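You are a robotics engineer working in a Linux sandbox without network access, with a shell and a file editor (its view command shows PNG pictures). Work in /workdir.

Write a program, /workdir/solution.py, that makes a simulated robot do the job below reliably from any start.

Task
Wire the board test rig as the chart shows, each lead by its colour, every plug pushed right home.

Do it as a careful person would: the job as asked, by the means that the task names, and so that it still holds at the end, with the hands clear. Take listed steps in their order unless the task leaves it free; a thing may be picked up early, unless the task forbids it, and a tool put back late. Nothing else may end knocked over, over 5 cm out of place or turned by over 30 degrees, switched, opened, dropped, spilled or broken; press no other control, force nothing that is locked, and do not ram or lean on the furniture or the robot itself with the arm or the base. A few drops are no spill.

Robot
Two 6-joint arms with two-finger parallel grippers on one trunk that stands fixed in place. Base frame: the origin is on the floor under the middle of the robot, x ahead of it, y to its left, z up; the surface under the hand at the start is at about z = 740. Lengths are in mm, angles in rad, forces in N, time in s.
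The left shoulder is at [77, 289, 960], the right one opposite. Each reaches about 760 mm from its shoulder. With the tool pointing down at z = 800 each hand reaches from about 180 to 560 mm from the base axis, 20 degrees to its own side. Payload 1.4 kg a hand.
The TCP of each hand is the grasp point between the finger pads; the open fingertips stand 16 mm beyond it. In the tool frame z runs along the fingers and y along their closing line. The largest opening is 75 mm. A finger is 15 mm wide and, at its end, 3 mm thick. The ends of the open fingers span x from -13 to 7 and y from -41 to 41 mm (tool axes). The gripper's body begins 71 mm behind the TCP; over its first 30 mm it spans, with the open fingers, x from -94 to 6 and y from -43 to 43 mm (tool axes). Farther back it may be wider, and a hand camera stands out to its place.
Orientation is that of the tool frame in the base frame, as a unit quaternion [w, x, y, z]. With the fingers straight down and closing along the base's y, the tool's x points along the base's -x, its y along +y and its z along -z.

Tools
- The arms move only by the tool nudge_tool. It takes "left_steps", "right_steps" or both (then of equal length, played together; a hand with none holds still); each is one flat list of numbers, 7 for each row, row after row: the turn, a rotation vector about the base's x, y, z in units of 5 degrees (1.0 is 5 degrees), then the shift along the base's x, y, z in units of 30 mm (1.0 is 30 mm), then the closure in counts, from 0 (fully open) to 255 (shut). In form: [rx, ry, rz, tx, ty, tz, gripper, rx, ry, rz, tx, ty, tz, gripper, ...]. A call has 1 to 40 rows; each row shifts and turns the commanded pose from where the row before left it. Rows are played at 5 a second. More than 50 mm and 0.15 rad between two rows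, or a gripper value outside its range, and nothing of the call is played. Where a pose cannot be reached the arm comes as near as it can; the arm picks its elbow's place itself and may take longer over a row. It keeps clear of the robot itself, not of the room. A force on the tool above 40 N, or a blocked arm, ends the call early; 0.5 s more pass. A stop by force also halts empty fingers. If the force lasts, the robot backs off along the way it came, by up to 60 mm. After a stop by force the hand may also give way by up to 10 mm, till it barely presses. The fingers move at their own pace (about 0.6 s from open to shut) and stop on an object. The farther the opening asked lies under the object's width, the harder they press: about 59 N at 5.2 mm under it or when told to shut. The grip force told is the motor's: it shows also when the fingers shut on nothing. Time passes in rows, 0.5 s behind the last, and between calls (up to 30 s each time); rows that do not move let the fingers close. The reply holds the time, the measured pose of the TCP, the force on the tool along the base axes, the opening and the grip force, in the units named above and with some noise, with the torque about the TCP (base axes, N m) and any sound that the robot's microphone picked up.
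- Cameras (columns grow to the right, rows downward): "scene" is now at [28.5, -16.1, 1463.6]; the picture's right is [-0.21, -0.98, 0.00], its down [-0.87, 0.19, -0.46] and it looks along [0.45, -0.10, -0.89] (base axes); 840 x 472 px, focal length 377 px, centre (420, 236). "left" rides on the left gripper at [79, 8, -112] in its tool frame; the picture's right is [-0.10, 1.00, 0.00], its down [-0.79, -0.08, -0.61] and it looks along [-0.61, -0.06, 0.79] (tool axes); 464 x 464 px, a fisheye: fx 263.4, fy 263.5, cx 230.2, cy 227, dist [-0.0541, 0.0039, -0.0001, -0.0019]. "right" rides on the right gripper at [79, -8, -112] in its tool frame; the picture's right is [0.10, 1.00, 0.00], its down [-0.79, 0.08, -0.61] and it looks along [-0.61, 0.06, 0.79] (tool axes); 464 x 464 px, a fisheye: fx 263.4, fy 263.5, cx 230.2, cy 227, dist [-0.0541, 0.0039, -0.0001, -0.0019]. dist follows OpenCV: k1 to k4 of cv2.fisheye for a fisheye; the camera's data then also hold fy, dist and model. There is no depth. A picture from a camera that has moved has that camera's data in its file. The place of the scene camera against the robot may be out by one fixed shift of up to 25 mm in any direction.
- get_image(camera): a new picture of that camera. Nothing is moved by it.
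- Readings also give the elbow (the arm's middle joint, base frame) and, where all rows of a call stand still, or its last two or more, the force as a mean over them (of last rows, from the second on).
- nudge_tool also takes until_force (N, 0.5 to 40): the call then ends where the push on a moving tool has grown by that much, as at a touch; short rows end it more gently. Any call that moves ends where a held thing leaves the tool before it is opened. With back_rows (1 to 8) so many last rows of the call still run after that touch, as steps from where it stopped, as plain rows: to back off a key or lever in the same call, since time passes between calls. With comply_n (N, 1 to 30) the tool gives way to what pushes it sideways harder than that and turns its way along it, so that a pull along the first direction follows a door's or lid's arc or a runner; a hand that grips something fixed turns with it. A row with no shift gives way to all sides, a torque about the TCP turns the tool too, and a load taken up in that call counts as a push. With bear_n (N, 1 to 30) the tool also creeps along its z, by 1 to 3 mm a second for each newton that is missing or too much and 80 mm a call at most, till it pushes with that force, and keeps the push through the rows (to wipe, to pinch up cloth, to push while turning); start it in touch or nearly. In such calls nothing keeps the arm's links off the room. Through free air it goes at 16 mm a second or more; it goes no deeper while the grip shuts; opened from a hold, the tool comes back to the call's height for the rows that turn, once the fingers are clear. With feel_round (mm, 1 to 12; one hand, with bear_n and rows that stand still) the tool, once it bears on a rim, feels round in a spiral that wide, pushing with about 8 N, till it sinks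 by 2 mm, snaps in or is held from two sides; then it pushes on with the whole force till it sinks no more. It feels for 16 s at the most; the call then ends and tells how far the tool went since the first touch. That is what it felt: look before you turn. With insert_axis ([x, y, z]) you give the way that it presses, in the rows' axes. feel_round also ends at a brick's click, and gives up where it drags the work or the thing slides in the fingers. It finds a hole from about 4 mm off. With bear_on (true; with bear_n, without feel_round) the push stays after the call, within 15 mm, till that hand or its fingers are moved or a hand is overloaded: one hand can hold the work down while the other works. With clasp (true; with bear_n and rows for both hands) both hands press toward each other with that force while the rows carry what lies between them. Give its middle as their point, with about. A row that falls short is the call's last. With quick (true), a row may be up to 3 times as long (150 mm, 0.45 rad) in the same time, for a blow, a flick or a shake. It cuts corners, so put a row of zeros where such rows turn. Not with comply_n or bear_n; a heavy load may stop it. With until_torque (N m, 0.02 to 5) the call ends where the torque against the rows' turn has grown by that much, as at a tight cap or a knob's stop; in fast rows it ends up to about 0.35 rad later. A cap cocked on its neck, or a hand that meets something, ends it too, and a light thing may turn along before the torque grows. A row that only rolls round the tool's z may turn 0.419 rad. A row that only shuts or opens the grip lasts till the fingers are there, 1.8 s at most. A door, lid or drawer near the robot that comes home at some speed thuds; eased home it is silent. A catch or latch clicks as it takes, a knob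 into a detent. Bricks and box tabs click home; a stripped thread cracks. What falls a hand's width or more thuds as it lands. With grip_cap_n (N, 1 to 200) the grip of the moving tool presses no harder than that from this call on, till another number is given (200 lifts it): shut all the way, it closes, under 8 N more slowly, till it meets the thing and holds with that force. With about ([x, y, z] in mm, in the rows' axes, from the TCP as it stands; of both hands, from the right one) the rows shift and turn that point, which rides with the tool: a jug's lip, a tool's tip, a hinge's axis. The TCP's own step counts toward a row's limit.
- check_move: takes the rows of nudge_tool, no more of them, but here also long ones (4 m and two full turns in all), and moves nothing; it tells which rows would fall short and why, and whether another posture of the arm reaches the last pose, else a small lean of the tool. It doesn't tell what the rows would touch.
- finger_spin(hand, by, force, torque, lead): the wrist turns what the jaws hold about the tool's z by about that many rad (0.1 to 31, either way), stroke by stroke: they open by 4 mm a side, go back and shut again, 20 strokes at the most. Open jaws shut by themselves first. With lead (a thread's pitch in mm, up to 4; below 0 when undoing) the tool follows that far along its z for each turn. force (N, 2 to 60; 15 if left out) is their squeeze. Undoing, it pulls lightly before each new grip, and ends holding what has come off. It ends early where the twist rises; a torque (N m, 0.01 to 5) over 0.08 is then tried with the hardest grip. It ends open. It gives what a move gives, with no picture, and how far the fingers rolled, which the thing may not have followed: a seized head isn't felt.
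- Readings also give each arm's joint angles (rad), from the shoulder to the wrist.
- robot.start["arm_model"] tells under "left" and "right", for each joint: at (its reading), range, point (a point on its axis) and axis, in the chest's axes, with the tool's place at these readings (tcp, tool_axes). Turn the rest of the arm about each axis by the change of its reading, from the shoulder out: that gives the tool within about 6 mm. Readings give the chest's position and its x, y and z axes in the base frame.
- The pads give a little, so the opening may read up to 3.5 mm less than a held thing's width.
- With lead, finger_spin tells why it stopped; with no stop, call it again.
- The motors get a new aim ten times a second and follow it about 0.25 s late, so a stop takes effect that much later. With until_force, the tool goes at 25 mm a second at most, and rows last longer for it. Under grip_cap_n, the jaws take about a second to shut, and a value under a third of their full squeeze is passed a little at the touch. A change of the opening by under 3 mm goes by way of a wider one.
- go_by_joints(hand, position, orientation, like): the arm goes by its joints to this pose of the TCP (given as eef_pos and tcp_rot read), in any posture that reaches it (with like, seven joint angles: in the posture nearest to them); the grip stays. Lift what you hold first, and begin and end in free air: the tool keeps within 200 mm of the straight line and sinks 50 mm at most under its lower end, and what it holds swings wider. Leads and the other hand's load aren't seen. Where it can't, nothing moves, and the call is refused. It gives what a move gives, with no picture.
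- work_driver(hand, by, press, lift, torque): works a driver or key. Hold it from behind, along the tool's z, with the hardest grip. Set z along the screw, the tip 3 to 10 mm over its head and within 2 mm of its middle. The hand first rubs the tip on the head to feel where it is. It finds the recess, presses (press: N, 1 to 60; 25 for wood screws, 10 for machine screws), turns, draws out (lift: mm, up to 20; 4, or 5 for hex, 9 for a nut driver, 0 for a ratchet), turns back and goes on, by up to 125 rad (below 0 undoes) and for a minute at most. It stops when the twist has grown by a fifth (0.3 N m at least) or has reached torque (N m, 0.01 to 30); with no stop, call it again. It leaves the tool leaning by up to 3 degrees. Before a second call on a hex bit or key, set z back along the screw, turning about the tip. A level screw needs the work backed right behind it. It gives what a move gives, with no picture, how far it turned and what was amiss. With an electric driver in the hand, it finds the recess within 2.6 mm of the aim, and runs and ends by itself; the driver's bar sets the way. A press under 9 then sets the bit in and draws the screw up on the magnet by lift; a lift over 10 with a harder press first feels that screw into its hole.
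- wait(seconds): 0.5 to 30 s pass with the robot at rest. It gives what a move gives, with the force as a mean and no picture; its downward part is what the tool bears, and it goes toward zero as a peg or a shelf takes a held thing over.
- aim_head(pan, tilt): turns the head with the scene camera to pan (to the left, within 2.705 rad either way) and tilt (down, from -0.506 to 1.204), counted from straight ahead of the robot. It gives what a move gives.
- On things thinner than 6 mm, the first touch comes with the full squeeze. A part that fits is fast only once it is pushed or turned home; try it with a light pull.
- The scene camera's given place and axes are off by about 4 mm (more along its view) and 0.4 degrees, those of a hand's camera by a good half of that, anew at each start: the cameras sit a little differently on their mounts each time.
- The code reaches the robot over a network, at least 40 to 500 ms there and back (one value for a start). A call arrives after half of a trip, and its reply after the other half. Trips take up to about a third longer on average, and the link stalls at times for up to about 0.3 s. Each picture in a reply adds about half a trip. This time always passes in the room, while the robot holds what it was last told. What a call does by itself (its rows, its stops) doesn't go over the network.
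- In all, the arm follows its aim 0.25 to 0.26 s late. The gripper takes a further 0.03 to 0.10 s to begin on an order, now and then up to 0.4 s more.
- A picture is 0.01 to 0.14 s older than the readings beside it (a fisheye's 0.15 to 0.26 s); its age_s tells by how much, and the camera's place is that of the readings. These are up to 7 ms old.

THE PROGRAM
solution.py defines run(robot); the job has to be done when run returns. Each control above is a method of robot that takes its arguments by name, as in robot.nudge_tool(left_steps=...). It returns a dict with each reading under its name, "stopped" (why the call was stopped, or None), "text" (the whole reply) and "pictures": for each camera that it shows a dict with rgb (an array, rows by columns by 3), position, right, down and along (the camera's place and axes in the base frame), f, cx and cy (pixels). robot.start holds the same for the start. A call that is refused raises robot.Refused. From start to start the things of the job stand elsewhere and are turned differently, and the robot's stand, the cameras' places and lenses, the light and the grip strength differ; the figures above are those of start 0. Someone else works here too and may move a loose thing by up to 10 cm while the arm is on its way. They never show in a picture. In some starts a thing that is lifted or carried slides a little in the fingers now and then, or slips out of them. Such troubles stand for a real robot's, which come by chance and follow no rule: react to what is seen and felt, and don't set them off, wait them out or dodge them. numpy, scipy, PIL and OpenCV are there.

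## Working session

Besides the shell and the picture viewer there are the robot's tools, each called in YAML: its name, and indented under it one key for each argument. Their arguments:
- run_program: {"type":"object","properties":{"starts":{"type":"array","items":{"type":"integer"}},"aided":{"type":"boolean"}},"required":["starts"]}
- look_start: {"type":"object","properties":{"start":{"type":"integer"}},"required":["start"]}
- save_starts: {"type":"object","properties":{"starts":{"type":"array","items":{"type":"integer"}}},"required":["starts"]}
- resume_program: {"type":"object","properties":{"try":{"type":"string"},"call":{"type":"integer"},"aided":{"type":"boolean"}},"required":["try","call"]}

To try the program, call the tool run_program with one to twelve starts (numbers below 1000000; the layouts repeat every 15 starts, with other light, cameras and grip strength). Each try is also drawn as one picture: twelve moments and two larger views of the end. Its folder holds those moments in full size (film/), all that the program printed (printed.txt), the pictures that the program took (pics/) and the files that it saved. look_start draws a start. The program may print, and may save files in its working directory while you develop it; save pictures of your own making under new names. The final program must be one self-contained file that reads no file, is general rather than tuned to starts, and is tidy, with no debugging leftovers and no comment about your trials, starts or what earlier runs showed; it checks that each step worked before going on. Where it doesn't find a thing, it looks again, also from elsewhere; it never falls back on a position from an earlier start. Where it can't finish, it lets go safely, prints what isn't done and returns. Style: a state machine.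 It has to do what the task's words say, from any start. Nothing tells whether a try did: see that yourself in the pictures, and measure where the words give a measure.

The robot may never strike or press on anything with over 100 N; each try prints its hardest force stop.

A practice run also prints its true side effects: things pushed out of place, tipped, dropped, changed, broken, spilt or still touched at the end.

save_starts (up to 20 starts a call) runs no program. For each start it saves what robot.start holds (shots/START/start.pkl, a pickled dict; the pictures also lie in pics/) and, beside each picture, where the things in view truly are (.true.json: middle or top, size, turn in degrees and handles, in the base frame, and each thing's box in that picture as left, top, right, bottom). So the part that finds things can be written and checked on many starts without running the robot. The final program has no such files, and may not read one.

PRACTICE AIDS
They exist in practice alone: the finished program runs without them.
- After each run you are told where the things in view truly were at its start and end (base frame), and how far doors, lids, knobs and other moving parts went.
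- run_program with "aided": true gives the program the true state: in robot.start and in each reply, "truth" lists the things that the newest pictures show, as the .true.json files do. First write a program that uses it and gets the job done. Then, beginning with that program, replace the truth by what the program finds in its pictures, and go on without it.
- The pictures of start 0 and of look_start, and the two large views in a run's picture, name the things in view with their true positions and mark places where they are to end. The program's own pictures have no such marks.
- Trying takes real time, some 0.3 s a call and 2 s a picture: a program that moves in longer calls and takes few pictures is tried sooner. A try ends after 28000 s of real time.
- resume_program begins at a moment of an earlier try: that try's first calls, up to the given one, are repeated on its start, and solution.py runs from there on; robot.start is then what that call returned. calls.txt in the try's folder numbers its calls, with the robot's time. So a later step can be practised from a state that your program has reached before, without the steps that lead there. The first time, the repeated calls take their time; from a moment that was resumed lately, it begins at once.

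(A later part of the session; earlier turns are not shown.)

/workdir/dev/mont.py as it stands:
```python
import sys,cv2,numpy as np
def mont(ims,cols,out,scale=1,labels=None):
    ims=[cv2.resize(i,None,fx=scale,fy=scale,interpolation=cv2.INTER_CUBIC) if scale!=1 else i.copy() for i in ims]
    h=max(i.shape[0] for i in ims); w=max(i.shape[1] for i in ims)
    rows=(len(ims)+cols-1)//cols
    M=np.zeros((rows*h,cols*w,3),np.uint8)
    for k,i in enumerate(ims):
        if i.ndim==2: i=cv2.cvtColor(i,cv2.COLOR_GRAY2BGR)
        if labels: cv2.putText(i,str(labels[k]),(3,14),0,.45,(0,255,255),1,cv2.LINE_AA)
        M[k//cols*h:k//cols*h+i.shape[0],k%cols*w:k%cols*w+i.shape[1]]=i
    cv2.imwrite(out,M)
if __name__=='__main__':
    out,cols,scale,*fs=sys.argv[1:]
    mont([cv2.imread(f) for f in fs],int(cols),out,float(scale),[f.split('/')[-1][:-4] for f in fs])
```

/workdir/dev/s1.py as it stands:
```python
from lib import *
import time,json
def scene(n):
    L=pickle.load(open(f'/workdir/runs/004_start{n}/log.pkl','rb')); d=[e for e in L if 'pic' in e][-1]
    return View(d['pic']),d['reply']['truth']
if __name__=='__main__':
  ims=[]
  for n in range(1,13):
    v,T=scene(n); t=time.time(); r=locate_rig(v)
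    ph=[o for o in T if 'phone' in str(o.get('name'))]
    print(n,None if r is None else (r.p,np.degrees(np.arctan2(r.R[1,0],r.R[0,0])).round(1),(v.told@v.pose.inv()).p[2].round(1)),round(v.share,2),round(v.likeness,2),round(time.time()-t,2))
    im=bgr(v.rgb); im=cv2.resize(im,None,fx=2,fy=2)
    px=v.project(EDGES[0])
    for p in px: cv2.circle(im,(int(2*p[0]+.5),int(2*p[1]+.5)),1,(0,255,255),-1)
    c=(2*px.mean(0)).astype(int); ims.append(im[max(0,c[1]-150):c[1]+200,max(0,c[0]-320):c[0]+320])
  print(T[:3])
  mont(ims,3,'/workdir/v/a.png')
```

```bash
cd /workdir; cat src/d_plugs.py src/e_arm.py
```

```text
# ---------------------------------------------------------------- the plugs

class Shape:
    """A plug's shape.  Its frame has x along the pin and the origin in the front face of the body."""

    def __init__(self, pin, length, width, height):
        self.pin, self.length, self.width, self.height = pin, length, width, height
        self.round = width == height
        self.body = self.solid(0, -length, width, height)
        self.relief = np.vstack([circle(-length, 3.75), circle(-length - 10, 2.3)])
        self.stub = np.vstack([circle(-length - 10, 2), circle(-length - 18, 2)])
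        self.halo = self.solid(3, -length - 7, width + 7, height + 7)
        self.tip = Pose(np.eye(3), pin * X)

    def solid(self, front, back, width, height):
        if self.round:
            return np.vstack([circle(front, width / 2 - 1), circle(front - 1, width / 2),
                              circle(back + 1, width / 2), circle(back, width / 2 - 1)])
        corners = np.array([(x, y * width / 2, z * height / 2) for x in (front, back) for y in (-1, 1) for z in (-1, 1)])
        inward = -0.7 * np.sign(corners - corners.mean(0))
        return np.vstack([corners + inward * (1 - axis) for axis in np.eye(3)])

    def lying(self, x, y, yaw):
        """The pose on the bench with the middle of the body at this place."""
        R = turn(yaw * Z)
        return Pose(R, np.array([x, y, self.height / 2]) + R[:, 0] * self.length / 2)


def circle(x, radius):
    angles = np.radians(np.arange(0, 360, 15))
    return np.stack([np.full(len(angles), x), radius * np.cos(angles), radius * np.sin(angles)], 1)


SHAPES = {"barrel": Shape(10, 28, 12, 12), "jack": Shape(12, 30, 11, 11),
          "usb-a": Shape(9, 28, 18, 9), "usb-c": Shape(6, 28, 14, 9)}
HUES = {"red": ((1.0, 0.25), 0.25, 0.5), "yellow": ((-0.25, -1.0), 0.12, 0.4), "blue": ((-1.0, 0.8), 0.12, 0.35)}
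CONTRASTS = {"red": (1, -1, 0), "yellow": (0.5, 0.5, -1), "blue": (-1, 0, 1), "black": (0.3, -1.4, 0.1)}
Plug = namedtuple("Plug", "colour kind pose score")


def mat_colour(view):
    x, y = np.mgrid[-260:-8:6.0, -400:400:6.0]
    pixels = view.project(np.stack([x, y, 0 * x], -1).reshape(-1, 3))
    colours = view.sample(view.smooth, pixels[view.sees(pixels)]) if view.sees(pixels).any() else np.zeros((0, 3))
    green = colours[(colours[:, 1] > 1.03 * colours[:, 0]) & (colours[:, 1] > 1.03 * colours[:, 2])]
    return np.median(green, axis=0) if len(green) > 20 else MAT_COLOUR


def colour_maps(view):
    """How far each pixel shows the mat or a lead of each colour, from 0 to 1."""
    rgb = view.smooth * (MAT_COLOUR / mat_colour(view)).astype(np.float32)
    hue = (tones(rgb) - tones(MAT_COLOUR))[..., 1:]
    maps = {name: np.clip((hue @ np.float32(way) - low) / span, 0, 1) for name, (way, low, span) in HUES.items()}
    maps["yellow"] *= 1 - maps["red"]
    around = cv2.morphologyEx(rgb[..., 1], cv2.MORPH_CLOSE, disc(6 if view.fisheye is None else 24))
    dark = np.clip((0.8 - rgb[..., 1] / np.maximum(around, 30)) / 0.3, 0, 1)
    grey = np.clip((cv2.GaussianBlur(hue.mean(-1), (0, 0), 1) - 0.03) / 0.07, 0, 1)
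    maps["black"] = dark * grey * (1 - np.maximum.reduce(list(maps.values())))
    maps["mat"] = np.float32((np.linalg.norm(hue, axis=-1) < 0.14) & (rgb[..., 1] > 40))
    return maps


def contrast_map(view, colour):
    """An image that falls off at the outline of a plug of that colour."""
    if colour == "black":
        return np.log(view.smooth + 10) @ np.float32(CONTRASTS[colour]) * 80
    return view.smooth @ np.float32(CONTRASTS[colour])


def plug_likeness(view, image, shape, pose):
    """The colour within the plug's outline less that around it; image holds the colour and what can be seen."""
    parts = (shape.halo, shape.stub, shape.relief, shape.body)
    pixels = np.split(view.project(pose(np.vstack(parts))), np.cumsum([len(part) for part in parts[:-1]]))
    both = np.vstack(pixels[:2])
    corner, zoom = both.min(0), 63 / np.ptp(both, axis=0).max()
    labels = np.zeros((64, 64), np.uint8)
    for label, part in zip((1, 2, 2, 3), pixels):
        cv2.fillConvexPoly(labels, cv2.convexHull(((part - corner) * zoom * 16).astype(np.int32)), label, shift=4)
    patch = cv2.warpAffine(image, np.c_[zoom * np.eye(2), -zoom * corner], (64, 64))
    labels, seen = labels.ravel(), patch[..., 1].ravel()
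    area = np.bincount(labels, minlength=4) + 1e-6
    visible = np.bincount(labels, seen, 4)
    mean = np.bincount(labels, patch[..., 0].ravel() * seen, 4) / np.maximum(visible, 0.7 * area)
    return 0.7 * mean[3] + 0.3 * mean[2] - mean[1]


def settle_plug(likeness, spot):
    """Climb from this place and yaw to the nearest best."""
    best = likeness(spot)
    for size in (1, 0.5, 0.25):
        for _ in range(5):
            c, s = np.cos(spot[2]), np.sin(spot[2])
            steps = size * np.array([[4 * c, 4 * s, 0], [-2 * s, 2 * c, 0], [0, 0, 0.15]])
            score, step = max(((likeness(spot + step), step) for step in (*steps, *-steps)), key=lambda e: e[0])
            if score <= best:
                break
            best, spot = score, spot + step
    return best, spot


def find_plugs(view, colour, kinds, near=None, within=150):
    """The plugs of that colour that lie before the panels, the clearest first."""
    maps = colour_maps(view)
    free = ~view.hidden & ~view.cover([box_corners(box) for box in BOXES.values()], 1)
    image = np.dstack([maps[colour], free]).astype(np.float32)
    x, y = np.mgrid[-420:0:2.0, -420:440:2.0]
    pixels = view.project(np.stack([x, y, 5 + 0 * x], -1))
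    usable = view.sees(pixels) & (np.hypot(x - view.pose.p[0], y - view.pose.p[1]) < 3.2 * view.pose.p[2])
    if near is not None:
        usable &= np.hypot(x - near[0], y - near[1]) < within
    mat, seen = (cv2.blur(view.sample(layer * image[..., 1], pixels), (31, 31)) for layer in (maps["mat"], 1))
    plan = view.sample(maps[colour] * free, pixels) * usable
    plan = cv2.GaussianBlur(plan, (0, 0), 2) - cv2.GaussianBlur(plan, (0, 0), 8)
    peaks = np.argwhere((plan == ndimage.maximum_filter(plan, 9)) & (plan > 0.2) & (mat > 0.4 * seen))
    plugs = []
    for row, column in sorted(peaks, key=lambda peak: -plan[tuple(peak)])[:10]:
        place = np.array([x[row, column], y[row, column]])
        for kind in kinds:
            shape = SHAPES[kind]

            def likeness(spot):
                return plug_likeness(view, image, shape, shape.lying(*spot))

            spots = [np.r_[place + shift * np.array([np.cos(yaw), np.sin(yaw)]), yaw]
                     for yaw in np.radians(np.arange(0, 360, 22.5)) for shift in (-5, 5)]
            spots.sort(key=lambda spot: -likeness(spot))
            score, spot = max((settle_plug(likeness, spot) for spot in spots[:2]), key=lambda e: e[0])
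            if score > (0.42 if view.fisheye is None else 0.55):
                plugs.append(Plug(colour, kind, shape.lying(*spot), score))
    kept = []
    for plug in sorted(plugs, key=lambda plug: -plug.score):
        places = [other.pose.inv()(middle(plug)) for other in kept]
        if not any(-70 < along < 15 and abs(aside) < 10 for along, aside, _ in places):
            kept.append(plug)
    return kept


def middle(plug):
    return plug.pose(-SHAPES[plug.kind].length / 2 * X)


def fit_plug(view, colour, kind, guess, spread, start=None, reaches=(4, 3, 2, 2)):
    shape = SHAPES[kind]
    return fit_outline(view, contrast_map(view, colour), (shape.body, shape.relief, shape.stub), guess, spread,
                       lambda points: points[:, 0] > -shape.length - 9, start, reaches)


# ---------------------------------------------------------------- the arms

REAL_JOINTS = [0, 1, 3, 4, 5, 6]
TOOL_DOWN = np.diag([-1.0, 1.0, -1.0])
FULL_OPENING = 75.0
STIFFNESS = np.array([80e3, 80e3, 80e3, 10e3, 10e3, 10e3])  # of the joints, N mm/rad
PLAY = np.array([0.003, 0.007, -0.007, 0.005, 0.005, 0.006])  # how far friction lets each joint trail its aim
DYING_SHAKE = (3, -2.7, 2.4, -2.1, 1.8, -1.5, 1.2, -0.9, 0.6, 0)  # leaves each joint in the middle of its play
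Sighting = namedtuple("Sighting", "joints jacobian travel error covariance")


def heading(yaw, pitch=0.0, roll=0.0):
    """Axes whose x points along the yaw, raised by the pitch and rolled about itself."""
    return Rotation.from_euler("ZYX", [yaw, -pitch, roll]).as_matrix()


def yaw_of(pose):
    return np.arctan2(pose.R[1, 0], pose.R[0, 0])


def fingertips(gap):
    """The last 25 mm of both fingers, in the tool's frame."""
    finger = np.array([(-4.4, 0, 16), (6.5, 0, 16), (-4.4, 2.6, 16), (6.5, 2.6, 16),
                       (-25.7, 0, -9), (6.5, 0, -9), (-25.7, 2.6, -9), (6.5, 6.6, -9)]) + gap / 2 * Y
    return [finger, finger * [1, -1, 1]]


def gripper_parts(gap):
    """Convex parts, in the tool's frame, that hide what the gripper hides from its camera."""
    finger = np.array([(6.5, 0, -8), (6.5, 7, -8), (-26, 0, -8), (-70, 0, -55),
                       (10, 22, -55), (10, 22, -64), (10, 0, -64), (-40, 22, -70)]) + gap / 2 * Y
    body = [(10, y, z) for y in (-37, 0, 37) for z in (-61, -90)]
    wrist = [(10, y, z) for y in (-20, 20) for z in (-80, -135)]
    return [*fingertips(gap), finger, finger * [1, -1, 1], np.array(body), np.array(wrist)]


def gripper_skin(gap):
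    """Points on the fingers, the gripper's body and its camera that may touch something."""
    back = np.linspace(0, 70, 24)
    front = np.stack([-4.4 - 0.94 * back, gap / 2 + 2.6 + 0.15 * back, 16 - back], 1)
    rear = np.stack([6.5 + 0 * back, gap / 2 + 2.6 + 0.27 * back, 16 - back], 1)
    body = [(x, max(43, gap / 2 + 22), z) for x in range(-94, 7, 10) for z in (-66, -100)]
    camera = [(x, 30, z) for x in (40, 70, 100) for z in (-98, -135)]
    half = np.vstack([front, rear, front * [1, 0, 1] + gap / 2 * Y, rear * [1, 0, 1] + gap / 2 * Y, body, camera])
    return np.vstack([half, half * [1, -1, 1]])


class Chain:
    """An arm's kinematics in the base frame; twists are turn first, then shift."""

    def __init__(self, model, chest):
        self.rest = np.array(model["at"])[REAL_JOINTS]
        self.limits = np.array(model["range"])[REAL_JOINTS]
        self.axes = unit(np.array(model["axis"])[REAL_JOINTS]) @ chest.R.T
        self.points = chest(np.array(model["point"])[REAL_JOINTS])
        self.tool = chest @ Pose(Rotation.from_matrix(np.array(model["tool_axes"]).T).as_matrix(), model["tcp"])

    def forward(self, joints):
        """The tool's pose and its Jacobian."""
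        frame, axes, points = ORIGIN, [], []
        for axis, point, R in zip(self.axes, self.points, turn(self.axes * (joints - self.rest)[:, None])):
            axes.append(frame.R @ axis)
            points.append(frame(point))
            frame = frame @ Pose(R, point - R @ point)
        pose, axes = frame @ self.tool, np.array(axes)
        return pose, np.vstack([axes.T, np.cross(axes, pose.p - np.array(points)).T])

    def inverse(self, pose, joints):
        """The joints that come nearest to the pose, and by how many mm they miss it."""
        scale = np.array([150, 150, 150, 1, 1, 1])
        for _ in range(30):
            at, jacobian = self.forward(joints)
            miss, jacobian = at.step_to(pose) * scale, jacobian * scale[:, None]
            if np.abs(miss).max() < 0.002:
                break
            step = np.linalg.solve(jacobian.T @ jacobian + 50 * np.eye(6), jacobian.T @ miss)
            joints = np.clip(joints + step * min(1, 0.4 / np.abs(step).max()), *self.limits.T)
        return joints, np.linalg.norm(miss)

    def posture(self, pose):
        """The joints, elbow up, that put the tool at this pose with room to spare; None if there are none."""
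        x, y, _ = pose.p - self.points[0]
        joints, miss = self.inverse(pose, np.array([-np.arctan2(y, x), 0.6, 1.8, 0.3, 1.57, 0]))
        room = np.minimum(joints - self.limits[:, 0], self.limits[:, 1] - joints)
        return joints if miss < 1 and room.min() > 0.1 and joints[2] > 0.5 else None


class Arm:
    """One arm: moves it, and learns from its camera how its true pose differs from its readings."""

    def __init__(self, robot, hand):
        self.robot, self.hand = robot, hand
        start = robot.start
        self.chain = Chain(start["arm_model"][hand], Pose(np.array(start["chest axes"]).T, start["chest position"]))
        self.rig = None  # the rig's pose in the base frame
        self.sightings = []
        self.travel = 0.0
        self.read = None
        self.note(start)
        self.command = self.aim = self.read  # the aim is the command without shake and push
        self.mount = self.read.inv() @ View(start["pictures"][hand]).told
        self.calibrated = False
        self.set_gap(self.gap)

    def note(self, reply):
        w, x, y, z = reply[self.hand + "_tcp_rot"]
        read = Pose(Rotation.from_quat([x, y, z, w]).as_matrix(), reply[self.hand + "_eef_pos"])
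        self.travel += np.linalg.norm(read.p - (self.read or read).p)
        self.read = read
        self.joints = self.chain.inverse(read, np.array(reply[self.hand + "_joint angles"])[REAL_JOINTS])[0]
        self.gap = reply[self.hand + "_finger_gap"]

    @staticmethod
    def kinship(a, b):
        """Covariance between the pose errors at two sightings: joint offsets, a shift, sag, and backlash."""
        offsets = np.radians([0.4, 1, 1, 2.5, 2.5, 2.5]) ** 2
        near = np.exp(-0.5 * np.sum((a.joints - b.joints) ** 2) / 0.5 ** 2)
        recent = np.exp(-abs(a.travel - b.travel) / 25)
        turn_part = 0.008 ** 2 + near * 0.008 ** 2 + recent * 0.004 ** 2
        shift_part = 10 ** 2 + near * 2 ** 2 + recent * 1.2 ** 2
        return (a.jacobian * offsets) @ b.jacobian.T + np.diag([turn_part] * 3 + [shift_part] * 3)

    def error_at(self, joints, ahead=0.0):
        """The expected step from the read to the true tool pose at these joints, and its spread."""
        here = Sighting(joints, self.chain.forward(joints)[1], self.travel + ahead, None, None)
        own = self.kinship(here, here)
        if not self.sightings:
            return np.zeros(6), np.sqrt(np.diag(own))
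        cross = np.hstack([self.kinship(here, s) for s in self.sightings])
        gain = cross @ self.inverse_kinship
        return gain @ np.concatenate([s.error for s in self.sightings]), np.sqrt(np.diag(own - gain @ cross.T))

    def learn(self, true, covariance):
        sighting = Sighting(self.joints, self.chain.forward(self.joints)[1], self.travel,
                            self.read.step_to(self.rig @ true), covariance)
        kept = [s for s in self.sightings if np.abs(s.joints - self.joints).max() > 0.05]
        self.sightings = kept[-24:] + [sighting]
        table = np.block([[self.kinship(a, b) + (a is b) * a.covariance for b in self.sightings]
                          for a in self.sightings])
        self.inverse_kinship = np.linalg.inv(table)

    @property
    def pose(self):
        """The tool's true pose in the rig's frame, as well as it is known."""
        return self.rig.inv() @ self.read.moved(self.error_at(self.joints)[0])

    def reading_for(self, pose):
        """What the arm would read with its tool truly at this pose of the rig's frame."""
        wanted = self.rig @ pose
        joints = self.chain.inverse(wanted, self.joints)[0]
        ahead = np.linalg.norm(self.pose.p - pose.p)
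        joints = self.chain.inverse(wanted.moved(-self.error_at(joints, ahead)[0]), joints)[0]
        return wanted.moved(-self.error_at(joints, ahead)[0])

    def reaches(self, pose):
        return self.chain.posture(self.rig @ pose) is not None

    def picture(self):
        view = View(self.robot.get_image(camera=self.hand)["pictures"][self.hand])
        rows, columns = np.indices(view.hidden.shape)
        view.hidden = view.rim = np.hypot(columns - view.centre[0], rows - view.centre[1]) > 248
        return view

    def calibrate(self):
        """Find the camera's place on the gripper from the open fingertips against the mat."""
        view = self.picture()
        view.pose = self.mount
        fit = fit_outline(view, view.smooth @ np.float32([0.3, -1, 0.3]), fingertips(self.gap), ORIGIN,
                          [0.002] * 3 + [3.0] * 3, lambda points: points[:, 2] > 0, reaches=(13, 9, 5, 3, 2, 2))
        dbg("calibrate", self.hand, fit.pose.p, fit.share, view=view, draw=(fingertips(self.gap), fit.pose))
        if fit.share > 0.72:
            self.mount, self.calibrated, self.sightings = fit.pose.inv() @ self.mount, True, []
        return self.calibrated

    def look(self, hiding=()):
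        """A picture from the hand, placed in the rig's frame; view.registered tells if the panels fixed it."""
        view = self.picture()
        view.gripper = view.cover(gripper_parts(self.gap), 3 if self.calibrated else 10, self.mount)
        view.pose = guess = self.pose @ self.mount
        view.hidden = view.rim | view.gripper | view.cover(hiding, 4)
        spread = 1.5 * self.error_at(self.joints)[1] + np.r_[[0.004] * 3, [1.0] * 3]
        covariance = register(view, guess, spread)
        view.registered = covariance is not None
        if view.registered:
            tool = view.pose @ self.mount.inv()
            lever = np.eye(6)
            lever[3:, :3] = np.cross(np.eye(3), tool.p - view.pose.p).T
            lever = np.kron(np.eye(2), self.rig.R) @ lever
            self.learn(tool, lever @ covariance @ lever.T + np.diag([0.0003] * 3 + [0.03] * 3) ** 2)
        view.hidden = view.rim | view.gripper
        view.pose = self.pose @ self.mount
        return view

    def play(self, goals, stride=45.0):
        """Command these poses in turn, in rows of at most that stride.  Gives the reason if it was stopped."""
        rows, before = [], self.command
        for goal in goals:
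            step = before.step_to(goal)
            count = int(max(np.linalg.norm(step[3:]) / stride, np.linalg.norm(step[:3]) / 0.13)) + 1
            rows += [[*np.degrees(step[:3]) / 5 / count, *step[3:] / 30 / count, self.closure]] * count
            before = goal
        for first in range(0, len(rows), 40):
            steps = [float(value) for row in rows[first:first + 40] for value in row]
            reply = self.robot.nudge_tool(**{self.hand + "_steps": steps})
            self.note(reply)
            if reply["stopped"]:
                dbg("STOPPED", self.hand, reply["stopped"][:110])
                self.command = self.aim = self.read
                return reply["stopped"]
        self.command = before
        return None

    def move(self, aims, stride=30.0, settle=False):
        """Move through aims given as readings, and at the last one shake out the friction if asked."""
        self.aim = aims[-1]
        shakes = [self.loaded(self.aim, shake=shake) for shake in DYING_SHAKE] if settle else []
        return self.play([*aims, *shakes], stride)

    def go(self, *poses, stride=30.0, settle=False):
        """Move the tool through true poses of the rig's frame."""
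        return self.move([self.reading_for(pose) for pose in poses], stride, settle)

    def aim_for(self, pose, gain=1.0):
        """The present aim, changed by as much as the tool is off this true pose."""
        return self.aim.moved(gain * (self.rig @ self.pose).step_to(self.rig @ pose))

    def creep(self, pose, gain=1.0):
        """A short, exact move to a true pose."""
        return self.move([self.aim_for(pose, gain)], stride=12.0, settle=True)

    def loaded(self, aim, force=0.0, at=np.zeros(3), shake=0.0):
        """The command under which the soft joints stay at the aim while that point of the tool presses into the
        panels with that force."""
        joints = self.chain.inverse(aim, self.joints)[0]
        pose, jacobian = self.chain.forward(joints)
        push = force * self.rig.R[:, 0]
        torques = jacobian.T @ np.r_[np.cross(pose.R @ at, push), push]
        return self.chain.forward(joints + torques / STIFFNESS + shake * PLAY)[0]

    def press(self, at, steps, shake=1.8):
        """Advance the aim and press; each step gives the advance so far and the force."""
        start, way = self.aim, self.rig.R[:, 0]
        self.aim = start.shifted(steps[-1][0] * way)
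        shakes = shake * (-1) ** np.arange(len(steps)) * (np.arange(len(steps)) < len(steps) - 1)
        return self.play([self.loaded(start.shifted(advance * way), force, at, shake)
                          for (advance, force), shake in zip(steps, shakes)])

    def set_gap(self, gap):
        self.closure = float(np.clip(255 * (1 - gap / FULL_OPENING), 0, 255))

    def grip(self, gap):
        self.set_gap(gap)
        self.play([self.command])
```

```bash
cd /workdir; cat src/f_job.py dev/harness.py dev/mk.sh dev/lib.py dev/sheet.py
```

```text
# ---------------------------------------------------------------- grasps

WIRING = {
    "red": ("supply 4 V", "meter IN"),
    "yellow": ("tester AUDIO", "speaker IN"),
    "blue": ("programmer PHONE", "tester DATA"),
    "black": ("meter OUT", "tester POWER"),
}
PITCH = np.radians(36)  # leans the gripper back, so that the fingers clear the panels
GRIP_BACK = 23.0  # from the front of a plug's body back to the TCP
SIDE_ROOM = 8.0  # between each open finger and the plug
PARKS = {"left": Pose(TOOL_DOWN, [200, 400, 1000]), "right": Pose(TOOL_DOWN, [200, -400, 1000])}
Grasp = namedtuple("Grasp", "pitch twist roll")
Plan = namedtuple("Plan", "plug port arm grasp direct")


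def grasp_pose(plug, grasp):
    """The tool's pose for this grasp, with the fingertips just above the plug's underside, and the opening."""
    shape = SHAPES[plug.kind]
    gap = shape.width / np.cos(grasp.twist) + 2 * SIDE_ROOM + 14 * abs(np.tan(grasp.twist))
    axes = heading(yaw_of(plug.pose) + grasp.twist, 0, grasp.roll)
    pads = plug.pose((8 - GRIP_BACK) * X)
    tool = Pose(axes @ heading(0, grasp.pitch) @ TOOL_DOWN, pads + axes @ [-8, 0, 12])
    lowest = tool(np.vstack(fingertips(gap)))[:, 2].min()
    return tool.shifted((pads[2] - shape.height / 2 + 0.8 - lowest) * Z), gap


def usual_hold(kind, grasp):
    """Where a plug lies in the tool's frame once the fingers have lined it up."""
    plug = Plug(None, kind, ORIGIN, 1.0)
    return grasp_pose(plug, Grasp(grasp.pitch, 0, 0))[0].inv()


def clear_of(tool, gap, taken):
    """Whether the gripper can come down to this pose without touching the boxes or the plugs in these ports."""
    x, y, z = tool(gripper_skin(gap)).T
    for box in BOXES.values():
        if ((x > -2.5) & (x < box.depth + 3) & (abs(y - box.y) < box.width / 2 + 3) & (z < box.height + 3)).any():
            return False
    for port in (PORTS[name] for name in taken):
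        if ((x > -45) & (abs(y - port.y) < SHAPES[port.kind].width / 2 + 2) & (z < PORT_Z + 8)).any():
            return False
    return True


def port_roll(arm, port, hold):
    """The least roll about the plug's axis with which the arm can put it in; None if it can't."""
    for degrees in (0, -15, 15, -30, 30, -45, 45) if SHAPES[PORTS[port].kind].round else (0,):
        if arm.reaches(port_pose(port, 0, np.radians(degrees)) @ hold.inv()):
            return np.radians(degrees)
    return None


GRASPS = sorted((Grasp(*np.radians([pitch, twist, roll])) for pitch in (36, 43, 22, 5)
                 for twist in (0, -12, 12, -24, 24, -36, 36) for roll in (0, -12, 12)),
                key=lambda g: abs(g.pitch - PITCH) + abs(g.twist) + 2 * abs(g.roll))


def plan_grasp(plug, port, arms, taken):
    """The plainest grasp from which a hand can put the plug into its port, else one to move it with."""
    for direct in (True, False):
        able = {}
        for grasp in GRASPS:
            tool, gap = grasp_pose(plug, grasp)
            if direct and grasp.pitch < PITCH or not clear_of(tool, gap, taken):
                continue
            for arm in arms:
                if direct and (arm, grasp.pitch) not in able:
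                    able[arm, grasp.pitch] = port_roll(arm, port, usual_hold(plug.kind, grasp)) is not None
                if (not direct or able[arm, grasp.pitch]) and arm.reaches(tool) and arm.reaches(tool.shifted(40 * Z)):
                    return Plan(plug, port, arm, grasp, direct)
    return None


def plug_parts(kind, pose):
    shape = SHAPES[kind]
    return [pose(part) for part in (shape.body, shape.relief, shape.stub)]


def in_row(first, last, count):
    """Steps for Arm.press that lead evenly from one advance and force to another."""
    return list(np.linspace(first, last, count + 1)[1:])


# ---------------------------------------------------------------- the job

HOME = 0.9  # a plug's body this near to the panel is home
TRIES = 7  # for each port
AIM_OFFSETS = ((0, 0), (0, 0), (0, 1.2), (0, -1.2), (1.2, 0), (-1.2, 0), (0, 2.4), (0, -2.4))


class Job:
    """The state machine.  Each state is a method that checks its own result and returns the next state."""

    def __init__(self, robot):
        self.robot = robot
        self.arms = [Arm(robot, hand) for hand in HANDS]
        self.rig = None
        self.wiring = dict(WIRING)
        self.taken = {}  # port: colour of the plug in it
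        self.loose = set()  # taken ports whose plug isn't right home
        self.tries = dict.fromkeys(self.wiring, 0)
        self.colour = self.plan = self.hold = None

    def run(self):
        state = self.find_rig
        while state:
            dbg("state", state.__name__, job=self)
            state = state()

    # -- helpers

    @property
    def arm(self):
        return self.plan.arm

    @property
    def shape(self):
        return SHAPES[self.plan.plug.kind]

    @property
    def held(self):
        """The held plug's pose in the rig's frame."""
        return self.arm.pose @ self.hold

    def open_ports(self, colour):
        return [port for port in self.wiring[colour] if port not in self.taken]

    def plugged_parts(self, but=None):
        return [part for port in self.taken if port != but for part in plug_parts(PORTS[port].kind, port_pose(port))]

    def look(self, arm=None):
        parts = self.plugged_parts()
        if self.hold:
            parts += plug_parts(self.plan.plug.kind, self.held)
        return (arm or self.arm).look(parts)

    def rise(self, arm):
        pose = arm.pose
        if pose.p[2] < 100:
            arm.go(pose.shifted([-8, 0, 120 - pose.p[2]]), stride=20)

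    def park(self, but=None):
        for arm in self.arms:
            if arm is not but and np.linalg.norm(arm.read.p - PARKS[arm.hand].p) > 30:
                if self.rig:
                    self.rise(arm)
                arm.set_gap(FULL_OPENING)
                arm.move([PARKS[arm.hand]], stride=40)

    def head_view(self):
        view = View(self.robot.get_image(camera="scene")["pictures"]["scene"])
        return view, locate_rig(view)

    def view_from_above(self, arm, place, yaw=0.0):
        """Bring the open hand to where its camera overlooks this place on the bench."""
        self.park(but=arm)
        self.rise(arm)
        arm.set_gap(FULL_OPENING)
        for back, pitch, share in ((45, 22, 1), (45, 22, 0.5), (20, 30, 0), (70, 30, 0), (110, 36, 0), (0, 15, 0)):
            axes = heading(share * np.clip(yaw, -0.6, 0.6), np.radians(pitch))
            pose = Pose(axes @ TOOL_DOWN, np.r_[place[:2] - back * unit(axes[:2, 0]), 120])
            if arm.reaches(pose):
                return not arm.go(pose, stride=40)
        return False

    def lying_plugs(self, view, near=None):
        view.hidden = view.hidden | view.cover(self.plugged_parts(), 2)
        ports = self.open_ports(self.colour)
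        kinds = sorted({PORTS[port].kind for port in ports})
        plugs = find_plugs(view, self.colour, kinds, near, 180)[:len(ports)]
        dbg("plugs", [(p.kind, p.pose.p[:2].round(), round(np.degrees(yaw_of(p.pose))), round(p.score, 2)) for p in plugs], view=view, draw=[((SHAPES[p.kind].body,), p.pose) for p in plugs])
        return plugs

    def choose(self, plugs, arms=None):
        """Match the plugs with the open ports, left with left, and plan for the first that can be grasped."""
        ports = self.open_ports(self.colour)
        if len(plugs) == 2:
            way = plugs[0].pose.R[:, 1] + plugs[1].pose.R[:, 1]
            plugs = sorted(plugs, key=lambda plug: -middle(plug) @ way)
        kinds, wanted = [plug.kind for plug in plugs], [PORTS[port].kind for port in ports]
        if kinds == wanted[::-1] != wanted or len(plugs) == 1 and kinds[0] != wanted[0]:
            ports = ports[::-1]
        plans = []
        for plug, port in zip(plugs, ports):
            side = (self.rig((middle(plug) + 2 * port_pose(port).p) / 3))[1]
            order = arms or (self.arms if side > 0 else self.arms[::-1])
            plans.append(plan_grasp(plug._replace(kind=PORTS[port].kind), port, order, self.taken))
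            if plans[-1] and plans[-1].direct:
                return plans[-1]
        return next(filter(None, plans), None)

    def track(self, view, plug):
        """The plug's pose on the bench, fitted anew; None if it isn't there any more."""
        for found in find_plugs(view, plug.colour, [plug.kind], middle(plug), 22)[:1] + [plug]:
            fit = fit_plug(view, plug.colour, plug.kind, found.pose, [0.02, 0.02, 0.1, 3, 3, 0.2])
            dbg("track", fit.pose.p, np.degrees(yaw_of(fit.pose)), "share", fit.share, found.score, view=view, draw=((SHAPES[plug.kind].body, SHAPES[plug.kind].relief), fit.pose))
            if fit.share > 0.45:
                return plug._replace(pose=fit.pose)
        return None

    def holding(self):
        return -4.5 < self.arm.gap - self.shape.width < 0.5

    def fit_hold(self, view, spread):
        """Fit the plug in the fingers, in the tool's frame."""
        arm, pose = self.arm, view.pose
        view.pose, view.hidden = arm.mount, view.rim
        if self.colour == "black":
            view.hidden = view.rim | view.cover(fingertips(arm.gap), 1)
        fit = fit_plug(view, self.colour, self.plan.plug.kind, self.hold, spread)
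        dbg("hold", self.hold.step_to(fit.pose) * [57, 57, 57, 1, 1, 1], "share", fit.share, view=view, draw=((self.shape.body, self.shape.relief), fit.pose))
        view.pose = pose
        return fit

    def let_go(self):
        """Open the fingers a little and lift them off the plug."""
        arm = self.arm
        self.hold = None
        arm.grip(self.shape.width + 2 * SIDE_ROOM)
        arm.go(arm.pose.shifted([-3, 0, 20]), arm.pose.shifted([-10, 0, 50]), stride=10)

    def standing_out(self, view, port):
        """How far the plug's body stands off the panel; None if the port is empty."""
        colour, kind = self.taken[port], PORTS[port].kind
        shape = SHAPES[kind]
        view.hidden = view.rim | view.gripper | view.cover(self.plugged_parts(but=port), 1)
        fits = [fit_plug(view, colour, kind, port_pose(port, -out), [0.02, 0.02, 0.02, 4, 0.3, 0.15])
                for out in np.arange(0, shape.pin, 3)]
        fit = max(fits, key=lambda fit: fit.share)
        dbg("seat", port, fit.pose.p - port_pose(port).p, "share", fit.share, view=view, draw=((shape.body, shape.relief), fit.pose))
        return -fit.pose.p[0] if fit.share > 0.45 else None

    # -- states

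    def find_rig(self):
        self.park()
        pan, tilt = self.robot.start["head pan, tilt"]
        for aside, up in ((0, 0), (0.4, 0.1), (-0.4, 0.1), (0.9, 0.1), (-0.9, 0.1), (0, 0.3)):
            if aside or up:
                self.robot.aim_head(pan=pan + aside, tilt=tilt - up)
            self.rig = self.head_view()[1]
            if self.rig:
                for arm in self.arms:
                    arm.rig = self.rig
                return self.next_lead
        return self.finish

    def next_lead(self):
        for colour in self.wiring:
            if self.open_ports(colour) and self.tries[colour] < 2 * TRIES:
                self.colour = colour
                self.tries[colour] += 1
                return self.survey
        return self.finish

    def survey(self):
        """Find the lead from the head, with the arms out of the way."""
        self.park()
        view, found = self.head_view()
        self.plan = self.choose(self.lying_plugs(view)) if found else None
        return self.calibrate if self.plan else self.scan

    def scan(self):
        """Look for the lead with the hands, along the whole bench."""
        y = PORTS[self.open_ports(self.colour)[0]].y
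        for place in ((-60, y), (-170, y), (-90, y - 160), (-90, y + 160)):
            for arm in self.arms if self.rig([*place, 0])[1] > 0 else self.arms[::-1]:
                if self.view_from_above(arm, np.array(place, float)):
                    self.plan = self.choose(self.lying_plugs(self.look(arm)))
                    if self.plan:
                        return self.calibrate
                    break
        return self.next_lead

    def calibrate(self):
        arm, (x, y, _) = self.arm, middle(self.plan.plug)
        for place in ((-130, y), (-150, y - 30), (-110, y + 30), (-150, y + 50)):
            if not arm.calibrated and self.view_from_above(arm, np.array(place)):
                arm.calibrate()
        return self.sight

    def sight(self):
        """Find the plug again from the hand; it may have been moved meanwhile."""
        for _ in range(3):
            arm, before = self.arm, self.plan.plug
            self.view_from_above(arm, middle(before), yaw_of(before.pose))
            view = self.look()
            plan = self.choose(self.lying_plugs(view, middle(before))) if view.registered else None
            if plan is None:
                return self.next_lead
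            self.plan = plan
            if plan.arm is not arm:
                return self.calibrate
            if np.linalg.norm(middle(plan.plug) - middle(before)) < 70:
                return self.grasp
        return self.next_lead

    def grasp(self):
        arm, plug, grasp = self.arm, self.plan.plug, self.plan.grasp
        dbg("plan", arm.hand, self.plan.port, np.degrees(grasp), self.plan.direct)
        tool, gap = grasp_pose(plug, grasp)
        arm.set_gap(gap)
        arm.go(tool.shifted([-6, 0, 85]), tool.shifted(24 * Z), stride=20)
        for _ in range(3):
            plug = self.track(self.look(), plug)
            if plug is None:
                return self.next_lead
            tool = grasp_pose(plug, grasp)[0]
            arm.creep(tool.shifted(16 * Z))
            self.look()
            arm.creep(tool)
            plug = self.track(self.look(), plug)
            if plug is None:
                return self.next_lead
            tool = grasp_pose(plug, grasp)[0]
            along, aside, up = (arm.pose.p - tool.p) @ heading(yaw_of(plug.pose))
            dbg("down", along, aside, up)
            if abs(along) < 2.5 and abs(aside) < 4 and up < 2.2:
                break
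            arm.go(arm.pose.shifted(20 * Z), stride=10)
        lying = arm.pose.inv() @ plug.pose
        arm.grip(0)
        dbg("gap", arm.gap)
        if not self.holding():
            self.let_go()
            return self.next_lead
        along = unit(lying.R[:, 0] * [1, 0, 1])
        pads = lying((8 - GRIP_BACK) * X) * [1, 0, 1]
        self.hold = Pose(np.stack([along, Y, np.cross(along, Y)], 1), pads + (GRIP_BACK - 8) * along)
        self.hold = self.fit_hold(self.look(), [0.01, 0.01, 0.03, 1.5, 0.5, 0.3]).pose
        return self.carry

    def carry(self):
        arm, port = self.arm, self.plan.port
        self.roll = port_roll(arm, port, self.hold)
        start = self.held
        before = port_pose(port, -self.shape.pin - 14, self.roll)
        back = min(start.p[0], -self.shape.pin - 25)
        poses = [start.shifted(15 * Z), Pose(start.R, [back, start.p[1], 56]), before.shifted([-10, 0, 26]), before]
        arm.go(*(pose @ self.hold.inv() for pose in poses), stride=14)
        if not self.holding():
            self.let_go()
            return self.next_lead
        return self.insert

    def insert(self):
        arm, port, pin = self.arm, self.plan.port, self.shape.pin
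        self.hold = self.fit_hold(self.look(), [0.01, 0.02, 0.01, 0.5, 0.3, 0.5]).pose
        for aside, up in AIM_OFFSETS:
            goal = port_pose(port, -pin - 7, self.roll).shifted([0, aside, up])
            for gain in (1, 1, 0.7, 0.7):
                arm.creep(goal @ self.hold.inv(), gain)
                self.look()
                off = self.held(pin * X) - goal(pin * X)
                dbg("off", off)
                if np.abs(off[1:]).max() < 0.8 and abs(off[0]) < 2.5:
                    break
            arm.aim = arm.aim.shifted(self.rig.R @ (off * [0, -0.6, -0.6]))
            way = 7 - off[0] + 1.5
            arm.press(self.hold(pin * X), in_row((0, 0), (way, 0), 10) + in_row((way, 0), (way + 1.5, 3.5), 7))
            self.fit_hold(self.look(), [0.01, 0.02, 0.01, 0.5, 0.3, 0.5])
            tip = self.held(pin * X) - port_pose(port).p
            dbg("tip", tip)
            if tip[0] > 1.5:
                return self.push
            arm.move([arm.aim, arm.aim.shifted(-10 * self.rig.R[:, 0])], stride=12)
        self.let_go()
        return self.next_lead

    def push(self):
        arm, port, tip = self.arm, self.plan.port, self.hold(self.shape.pin * X)
        before = 3.5
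        for force in (6, 9, 12, 16):
            out = -self.held.p[0]
            arm.aim = Pose(arm.aim.R, arm.read(tip) - arm.aim.R @ tip)
            arm.press(tip, in_row((0, before), (max(out, 0) * 0.7, force), 6) + [(max(out, 0) * 0.7, force)] * 2)
            before = force
            self.fit_hold(self.look(), [0.01, 0.02, 0.01, 0.5, 0.3, 0.5])
            dbg("pushed", force, self.held.p - port_pose(port).p, ypr(self.held.R @ TOOL_DOWN))
        arm.move([arm.read], stride=20)
        self.taken[port] = self.colour
        self.let_go()
        self.standing_out(self.look(), port)
        return self.next_lead

    def finish(self):
        self.park()
        missing = [f"{colour} lead in {port}" for colour in self.wiring for port in self.open_ports(colour)]
        print("Not done: " + ", ".join(missing) if missing else "All leads are plugged in.")


def run(robot):
    Job(robot).run()


# ================================================================ development harness
import pickle as _pk, os as _os, sys as _sys, traceback as _tb
np.set_printoptions(precision=2, suppress=True, linewidth=220)
class Rec:
    """Counts and records the calls."""
    def __init__(s, robot, n=0):
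        s._r=robot; s.start=robot.start; s.Refused=robot.Refused; s.n=n; s.t=0; s.calls=[]; s.truth=None
    def __getattr__(s,name):
        if name.startswith('_'): raise AttributeError(name)
        def call(**kw):
            r=getattr(s._r,name)(**kw); s.n+=1; s.t=r.get('time_s',s.t); s.truth=r.get('truth',s.truth)
            s.calls.append((s.n,name,kw,{k:v for k,v in r.items() if k not in('pictures','text')}))
            ex=[l for l in r.get('text','').split('\n') if l and not l.startswith(('left','right','chest','head','time','stop','pic','truth'))]
            if ex and name!='get_image': dbg('TEXT',str(ex)[:200])
            return r
        return call
_VIEWS={}; _REC=None; _LOG=None; _SUM=[]
_vinit=View.__init__
def _vi(self,p):
    _vinit(self,p); self.n=_REC.n if _REC else 0
View.__init__=_vi
def _keep(v,**more):
    d=_VIEWS.setdefault(v.n,dict(n=v.n,rgb=v.rgb.astype('u1'),told=(v.told.R,v.told.p),lens=(v.focal,v.centre,v.fisheye),R=v.pose.R,p=v.pose.p,draw=[],tag='',truth=_REC.truth,reg=True))
    d.update(more); return d
_look=Arm.look
def _logged_look(self,*a,**k):
    g=self.pose; v=_look(self,*a,**k); t=self.pose
    _keep(v,hand=self.hand,tool=(t.R,t.p),gap=self.gap,reg=v.registered,share=v.share,like=v.likeness,read=(self.read.R,self.read.p),cmd=(self.command.R,self.command.p),aim=(self.aim.R,self.aim.p),joints=self.joints,hiding=a[0] if a else [])
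    if not v.registered: dbg('UNREGISTERED',v.share,v.likeness)
    elif np.abs(g.p-t.p).max()>4: dbg('jump',t.p-g.p)
    return v
Arm.look=_logged_look
def ypr(R):
    e=Rotation.from_matrix(R@TOOL_DOWN).as_euler('ZYX',degrees=True); return e*[1,-1,1]
def _enc(o):
    if isinstance(o,Rec): return ('__rec',)
    if isinstance(o,Arm): return ('__arm',o.hand)
    if isinstance(o,View): return None
    if isinstance(o,(Pose,Chain)): return ('__obj',type(o).__name__,_enc(o.__dict__))
    if isinstance(o,tuple) and hasattr(o,'_fields'): return ('__nt',type(o).__name__,[_enc(x) for x in o])
    if isinstance(o,dict): return {k:_enc(v) for k,v in o.items()}
    if isinstance(o,list): return [_enc(v) for v in o]
    return o
def _dec(o,arms):
    if isinstance(o,tuple) and o and isinstance(o[0],str):
        if o[0]=='__rec': return _REC
        if o[0]=='__arm': return arms[o[1]]
        if o[0]=='__obj': c=globals()[o[1]]; x=c.__new__(c); x.__dict__=_dec(o[2],arms); return x
        if o[0]=='__nt': return globals()[o[1]](*[_dec(x,arms) for x in o[2]])
    if isinstance(o,dict): return {k:_dec(v,arms) for k,v in o.items()}
    if isinstance(o,list): return [_dec(v,arms) for v in o]
    return o
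_CKS={}
def dbg(*a,view=None,draw=None,job=None):
    if _LOG is None: return
    s=' '.join(f'{x:.2f}' if isinstance(x,(float,np.floating)) else str(x) for x in a).replace('np.float64','').replace('array','')
    _LOG.write(f'{_REC.n:4d} {_REC.t:5.0f} {s}\n'); _LOG.flush()
    if view is not None:
        d=_keep(view); d['tag']+=str(a[0])[:6]+' '
        for parts,pose in ([draw] if isinstance(draw,tuple) else draw or []):
            d['draw'].append(view.project(pose(outline(view,parts,pose)[0])))
    if job is not None:
        _CKS.setdefault(_REC.n,(a[1],_enc(job.__dict__),{m.hand:_enc(m.__dict__) for m in job.arms}))
def _save():
    _pk.dump(dict(views=list(_VIEWS.values()),calls=_REC.calls,start={k:v for k,v in _REC.start.items() if k!='pictures'}),open('log.pkl','wb'))
    _pk.dump(_CKS,open('cks.pkl','wb'))
_run=run
def run(robot):
    global _REC,_LOG
    _LOG=open('dbg.txt','w'); t0=time.process_time()
    try:
        if 'CK' in globals():
            n,(state,jd,ad)=_pk.loads(CK); _REC=Rec(robot,n)
            arms={h:Arm.__new__(Arm) for h in HANDS}
            for h in HANDS: arms[h].__dict__=_dec(ad[h],arms)
            job=Job.__new__(Job); job.__dict__=_dec(jd,arms)
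            Job.find_rig=lambda self: getattr(self,state)
            if 'experiment' in globals(): experiment(job)
            else: job.run()
        else:
            _REC=Rec(robot); _run(_REC)
    except Exception:
        dbg('CRASH',_tb.format_exc()); print(_tb.format_exc()[-400:])
    finally: dbg('cpu',time.process_time()-t0); _save()
#!/bin/bash
# usage: mk.sh [run call [experiment]]
cd /workdir
cat src/*.py dev/harness.py > solution.py
if [ -n "$2" ]; then python3 -c "
import base64,pickle
c=pickle.load(open('runs/$1/cks.pkl','rb'))[$2]
print('import base64; CK=base64.b64decode(%r)'%base64.b64encode(pickle.dumps(($2,c))))" >> solution.py; fi
if [ -n "$3" ]; then cat dev/$3.py >> solution.py; fi
python3 -m py_compile solution.py
import glob,pickle,sys
src=''.join(open(f).read() for f in sorted(glob.glob('/workdir/src/*.py')))
def dbg(*a,**k): pass
exec(compile(src,'built','exec'),globals())
from mont import mont
np.set_printoptions(precision=2, suppress=True, linewidth=200)
def quat2R(q): return Rotation.from_quat([q[1],q[2],q[3],q[0]]).as_matrix()
def bgr(a,g=1): return (255*(np.clip(a,0,255)/255)**g).astype('u1')[...,::-1].copy()
def gparts(g):
    g=g/2
    parts=[np.array([(10,g+3,14),(10,g,14),(-5,g,17),(-50,g,-50),(10,g+22,-55),(10,g+22,-64),(10,g,-64),(-40,g+22,-70)])*[1,s,1] for s in (1,-1)]
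    parts+=[np.array([(10,s*37,z) for s in (1,-1) for z in (-61,-90)]+[(10,0,-61)]),np.array([(10,s*20,z) for s in (1,-1) for z in (-80,-135)])]
    return parts
def load(run):
    L=pickle.load(open(f'/workdir/runs/{run}/log.pkl','rb')); out={}
    for d in L['views']:
        f,c,k=d['lens']; R,p=d['told']
        v=View(dict(rgb=d['rgb'],f=f[0],fy=f[1],cx=c[0],cy=c[1],dist=k,model='fisheye' if k is not None else None,right=R[:,0],down=R[:,1],along=R[:,2],position=p))
        v.pose=Pose(d['R'],d['p']); v.d=d; v.n=d['n']; v.registered=d['reg']
        if 'tool' in d:
            v.tool=Pose(*d['tool']); v.mount=v.tool.inv()@v.pose
            rows,columns=np.indices(v.hidden.shape); v.rim=np.hypot(columns-c[0],rows-c[1])>248; v.gripper=v.cover(gripper_parts(d['gap']),3,v.mount); v.hidden=v.rim|v.gripper
        out[v.n]=v
    return out,L
KINDS={'red':['barrel'],'black':['barrel'],'blue':['usb-a','usb-c'],'yellow':['jack']}
def crop(v,c,half=40,S=4,parts=(),g=.7,flip=True):
    c=np.round(c).astype(int); M=np.array([[S,0,S*(half-c[0])],[0,S,S*(half-c[1])]],float)
    im=cv2.warpAffine(bgr(v.rgb,g),M,(2*half*S,2*half*S),flags=cv2.INTER_CUBIC)
    for ps,pose,col in parts:
        pts,_=outline(v,ps,pose)
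        for p in v.project(pose(pts))@M[:,:2].T+M[:,2]: cv2.circle(im,(int(p[0]*16),int(p[1]*16)),10,col,-1,cv2.LINE_AA,4)
    return im[::-1,::-1].copy() if flip else im
def yawof(R): return np.degrees(np.arctan2(R[1,0],R[0,0]))
from lib import *
run=sys.argv[1]; mode=sys.argv[2]; V,L=load(run); ns=[]
for a in sys.argv[3:]:
    if '-' in a: lo,hi=map(int,a.split('-')); ns+=[n for n in V if lo<=n<=hi]
    elif a.isdigit(): ns.append(int(a))
    else: ns+=[n for n in V if a in V[n].d['tag']]
ims=[]
for n in ns or list(V):
    v=V[n]; D=[d for d in v.d.get('draw',[]) if len(d)]; hand=v.fisheye is not None
    if mode=='z': c=D[-1].mean(0) if D else np.array([232,215]); half,S=40,3
    else: c=v.size/2 if hand else v.project(np.array([-60.,0,0])); half,S=(232,1) if hand else (155,1.5)
    M=np.array([[S,0,S*(half-c[0])],[0,S,S*(half-c[1])]],float)
    im=cv2.warpAffine(bgr(v.rgb,.7),M,(int(2*half*S),)*2,flags=cv2.INTER_CUBIC)
    for d in D:
        for p in (d@M[:,:2].T+M[:,2])[::1 if mode=='z' else 2]: cv2.circle(im,(int(p[0]*16),int(p[1]*16)),6,(255,255,255),-1,cv2.LINE_AA,4)
    ims.append(im[::-1,::-1].copy() if hand else im)
mont(ims,4 if mode=='f' else 8,'/workdir/v/a.png',1,[f"{n} {V[n].d['tag']}" for n in ns or list(V)])
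```

```bash
cd /workdir; python3 - <<'E'
import re
p='src/d_plugs.py'; s=open(p).read()
s=s.replace("""    grey = np.clip((cv2.GaussianBlur(hue.mean(-1), (0, 0), 1) - 0.03) / 0.07, 0, 1)
    maps["black"] = dark * grey * (1 - np.maximum.reduce(list(maps.values())))
""","""    if view.fisheye is not None:  # from near, a shadow is as dark as a plug, but it stays green
        dark *= np.clip((cv2.GaussianBlur(hue.mean(-1), (0, 0), 1) - 0.03) / 0.07, 0, 1)
    maps["black"] = dark * (1 - np.maximum.reduce(list(maps.values())))
""")
open(p,'w').write(s)
E
dev/mk.sh; ls runs; ls dev; cat dev/s3.py
```

```text
002_start1
003_start0
004_start1
004_start10
004_start11
004_start12
004_start2
004_start3
004_start4
004_start5
004_start6
004_start7
004_start8
004_start9
005_start0
005_start15
006_start0
007_start0
008_start0
009_start0
010_start0
011_start0
012_start0
ba1.pkl
ba1.py
ba2.pkl
ba2.py
base.py
cam.py
ckA.pkl
e1.py
e2.py
e3.py
e4.py
e5.py
e6.py
f1.py
f2.py
h1.py
harness.py
k1.py
kin.py
lib.py
mk.sh
mont.py
r1.py
s1.py
s2.py
s3.py
scenes.pkl
sheet.py
t1.pkl
t1.py
t2.py
tex.pkl
from s1 import *
S=pickle.load(open('scenes.pkl','rb'))
KINDS={'red':['barrel'],'black':['barrel'],'blue':['usb-a','usb-c'],'yellow':['jack']}
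for n in range(1,13):
    v,T=scene(n); R,p,rR,rp=S[n]; v.pose=Pose(R,p); r=Pose(rR,rp); t=time.time(); s=''
    rows=[]
    for col in KINDS:
        P=find_plugs(v,col,KINDS[col]); tr=[o for o in T if o['name']==col+' plug']
        for pl in P:
            sh=SHAPES[pl.kind]; c=r(pl.pose((sh.pin-sh.length-10)/2*X)); o=min(tr,key=lambda o:np.linalg.norm(c-o['centre']))
            yaw=np.degrees(np.arctan2(*(rR@pl.pose.R)[[1,0],0])); 
            rows.append((col,pl,c-o['centre'],(yaw-o['yaw']-90+180)%360-180,o['size']))
    m=np.median([x[2] for x in rows],0)
    print(n,round(time.time()-t,1),m.round(1),' | '.join(f"{c[:3]}{p.kind[-1] if c=='blue' else ''}{'!' if c=='blue' and (max(sz[:2])>16)!=(p.kind=='usb-a') else ''} {p.score:.2f} {np.linalg.norm((e-m)[:2]):.0f} {y:.0f}" for c,p,e,y,sz in rows))
```

View /workdir/start0/pics/000_scene.png

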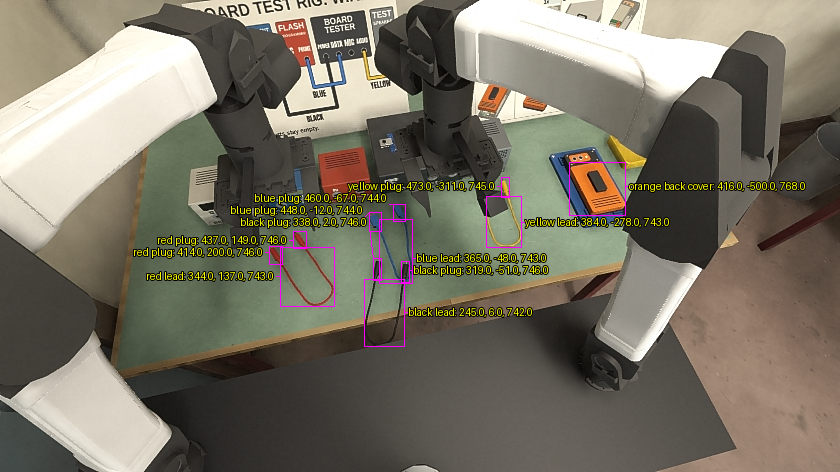

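run_program:
  starts: [0]
  aided: true

```text
start 0: the program ran to its end; ended at 1157 s after 784 calls; force stops 0; side effects: none; picture: runs/013_start0/film.png
truly, at the start (base frame, mm): red lead middle [344.0, 137.0, 743.0]; red plug middle [414.0, 200.0, 746.0], turned -66.0 degrees; red plug middle [437.0, 149.0, 746.0], turned -66.0 degrees; black lead middle [245.0, 6.0, 742.0]; black plug middle [338.0, 2.0, 746.0], turned -109.0 degrees; black plug middle [319.0, -51.0, 746.0], turned -110.0 degrees; blue lead middle [365.0, -48.0, 743.0]; blue plug middle [448.0, -12.0, 744.0], turned -77.0 degrees; blue plug middle [460.0, -67.0, 744.0], turned -77.0 degrees; yellow lead middle [384.0, -278.0, 743.0]; yellow plug middle [476.0, -255.0, 745.0], turned -93.0 degrees; yellow plug middle [473.0, -311.0, 745.0], turned -93.0 degrees; orange back cover middle [416.0, -500.0, 768.0], turned -90.0 degrees
truly, at the end (base frame, mm): red lead middle [413.0, 213.0, 759.0]; red plug middle [501.0, 250.0, 770.0], turned -91.0 degrees; red plug middle [501.0, 175.0, 771.0], turned -91.0 degrees; black lead middle [425.0, 32.0, 763.0]; black plug middle [501.0, 125.0, 770.0], turned -90.0 degrees; black plug middle [500.0, -62.0, 771.0], turned -92.0 degrees; blue lead middle [413.0, -33.0, 750.0]; blue plug middle [500.0, 6.0, 770.0], turned -89.0 degrees; blue plug middle [491.0, -108.0, 744.0], turned -108.0 degrees; yellow lead middle [420.0, -259.0, 759.0]; yellow plug middle [503.0, -200.0, 770.0], turned -90.0 degrees; yellow plug middle [503.0, -285.0, 770.0], turned -90.0 degrees; orange back cover middle [416.0, -500.0, 768.0], turned -90.0 degrees; rugged phone middle [435.0, -500.0, 759.0], turned -90.0 degrees; burnt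 port board middle [365.0, -640.0, 756.0], turned -90.0 degrees; board rest middle [365.0, -640.0, 746.0], turned -90.0 degrees
Not done: blue lead in tester DATA
```

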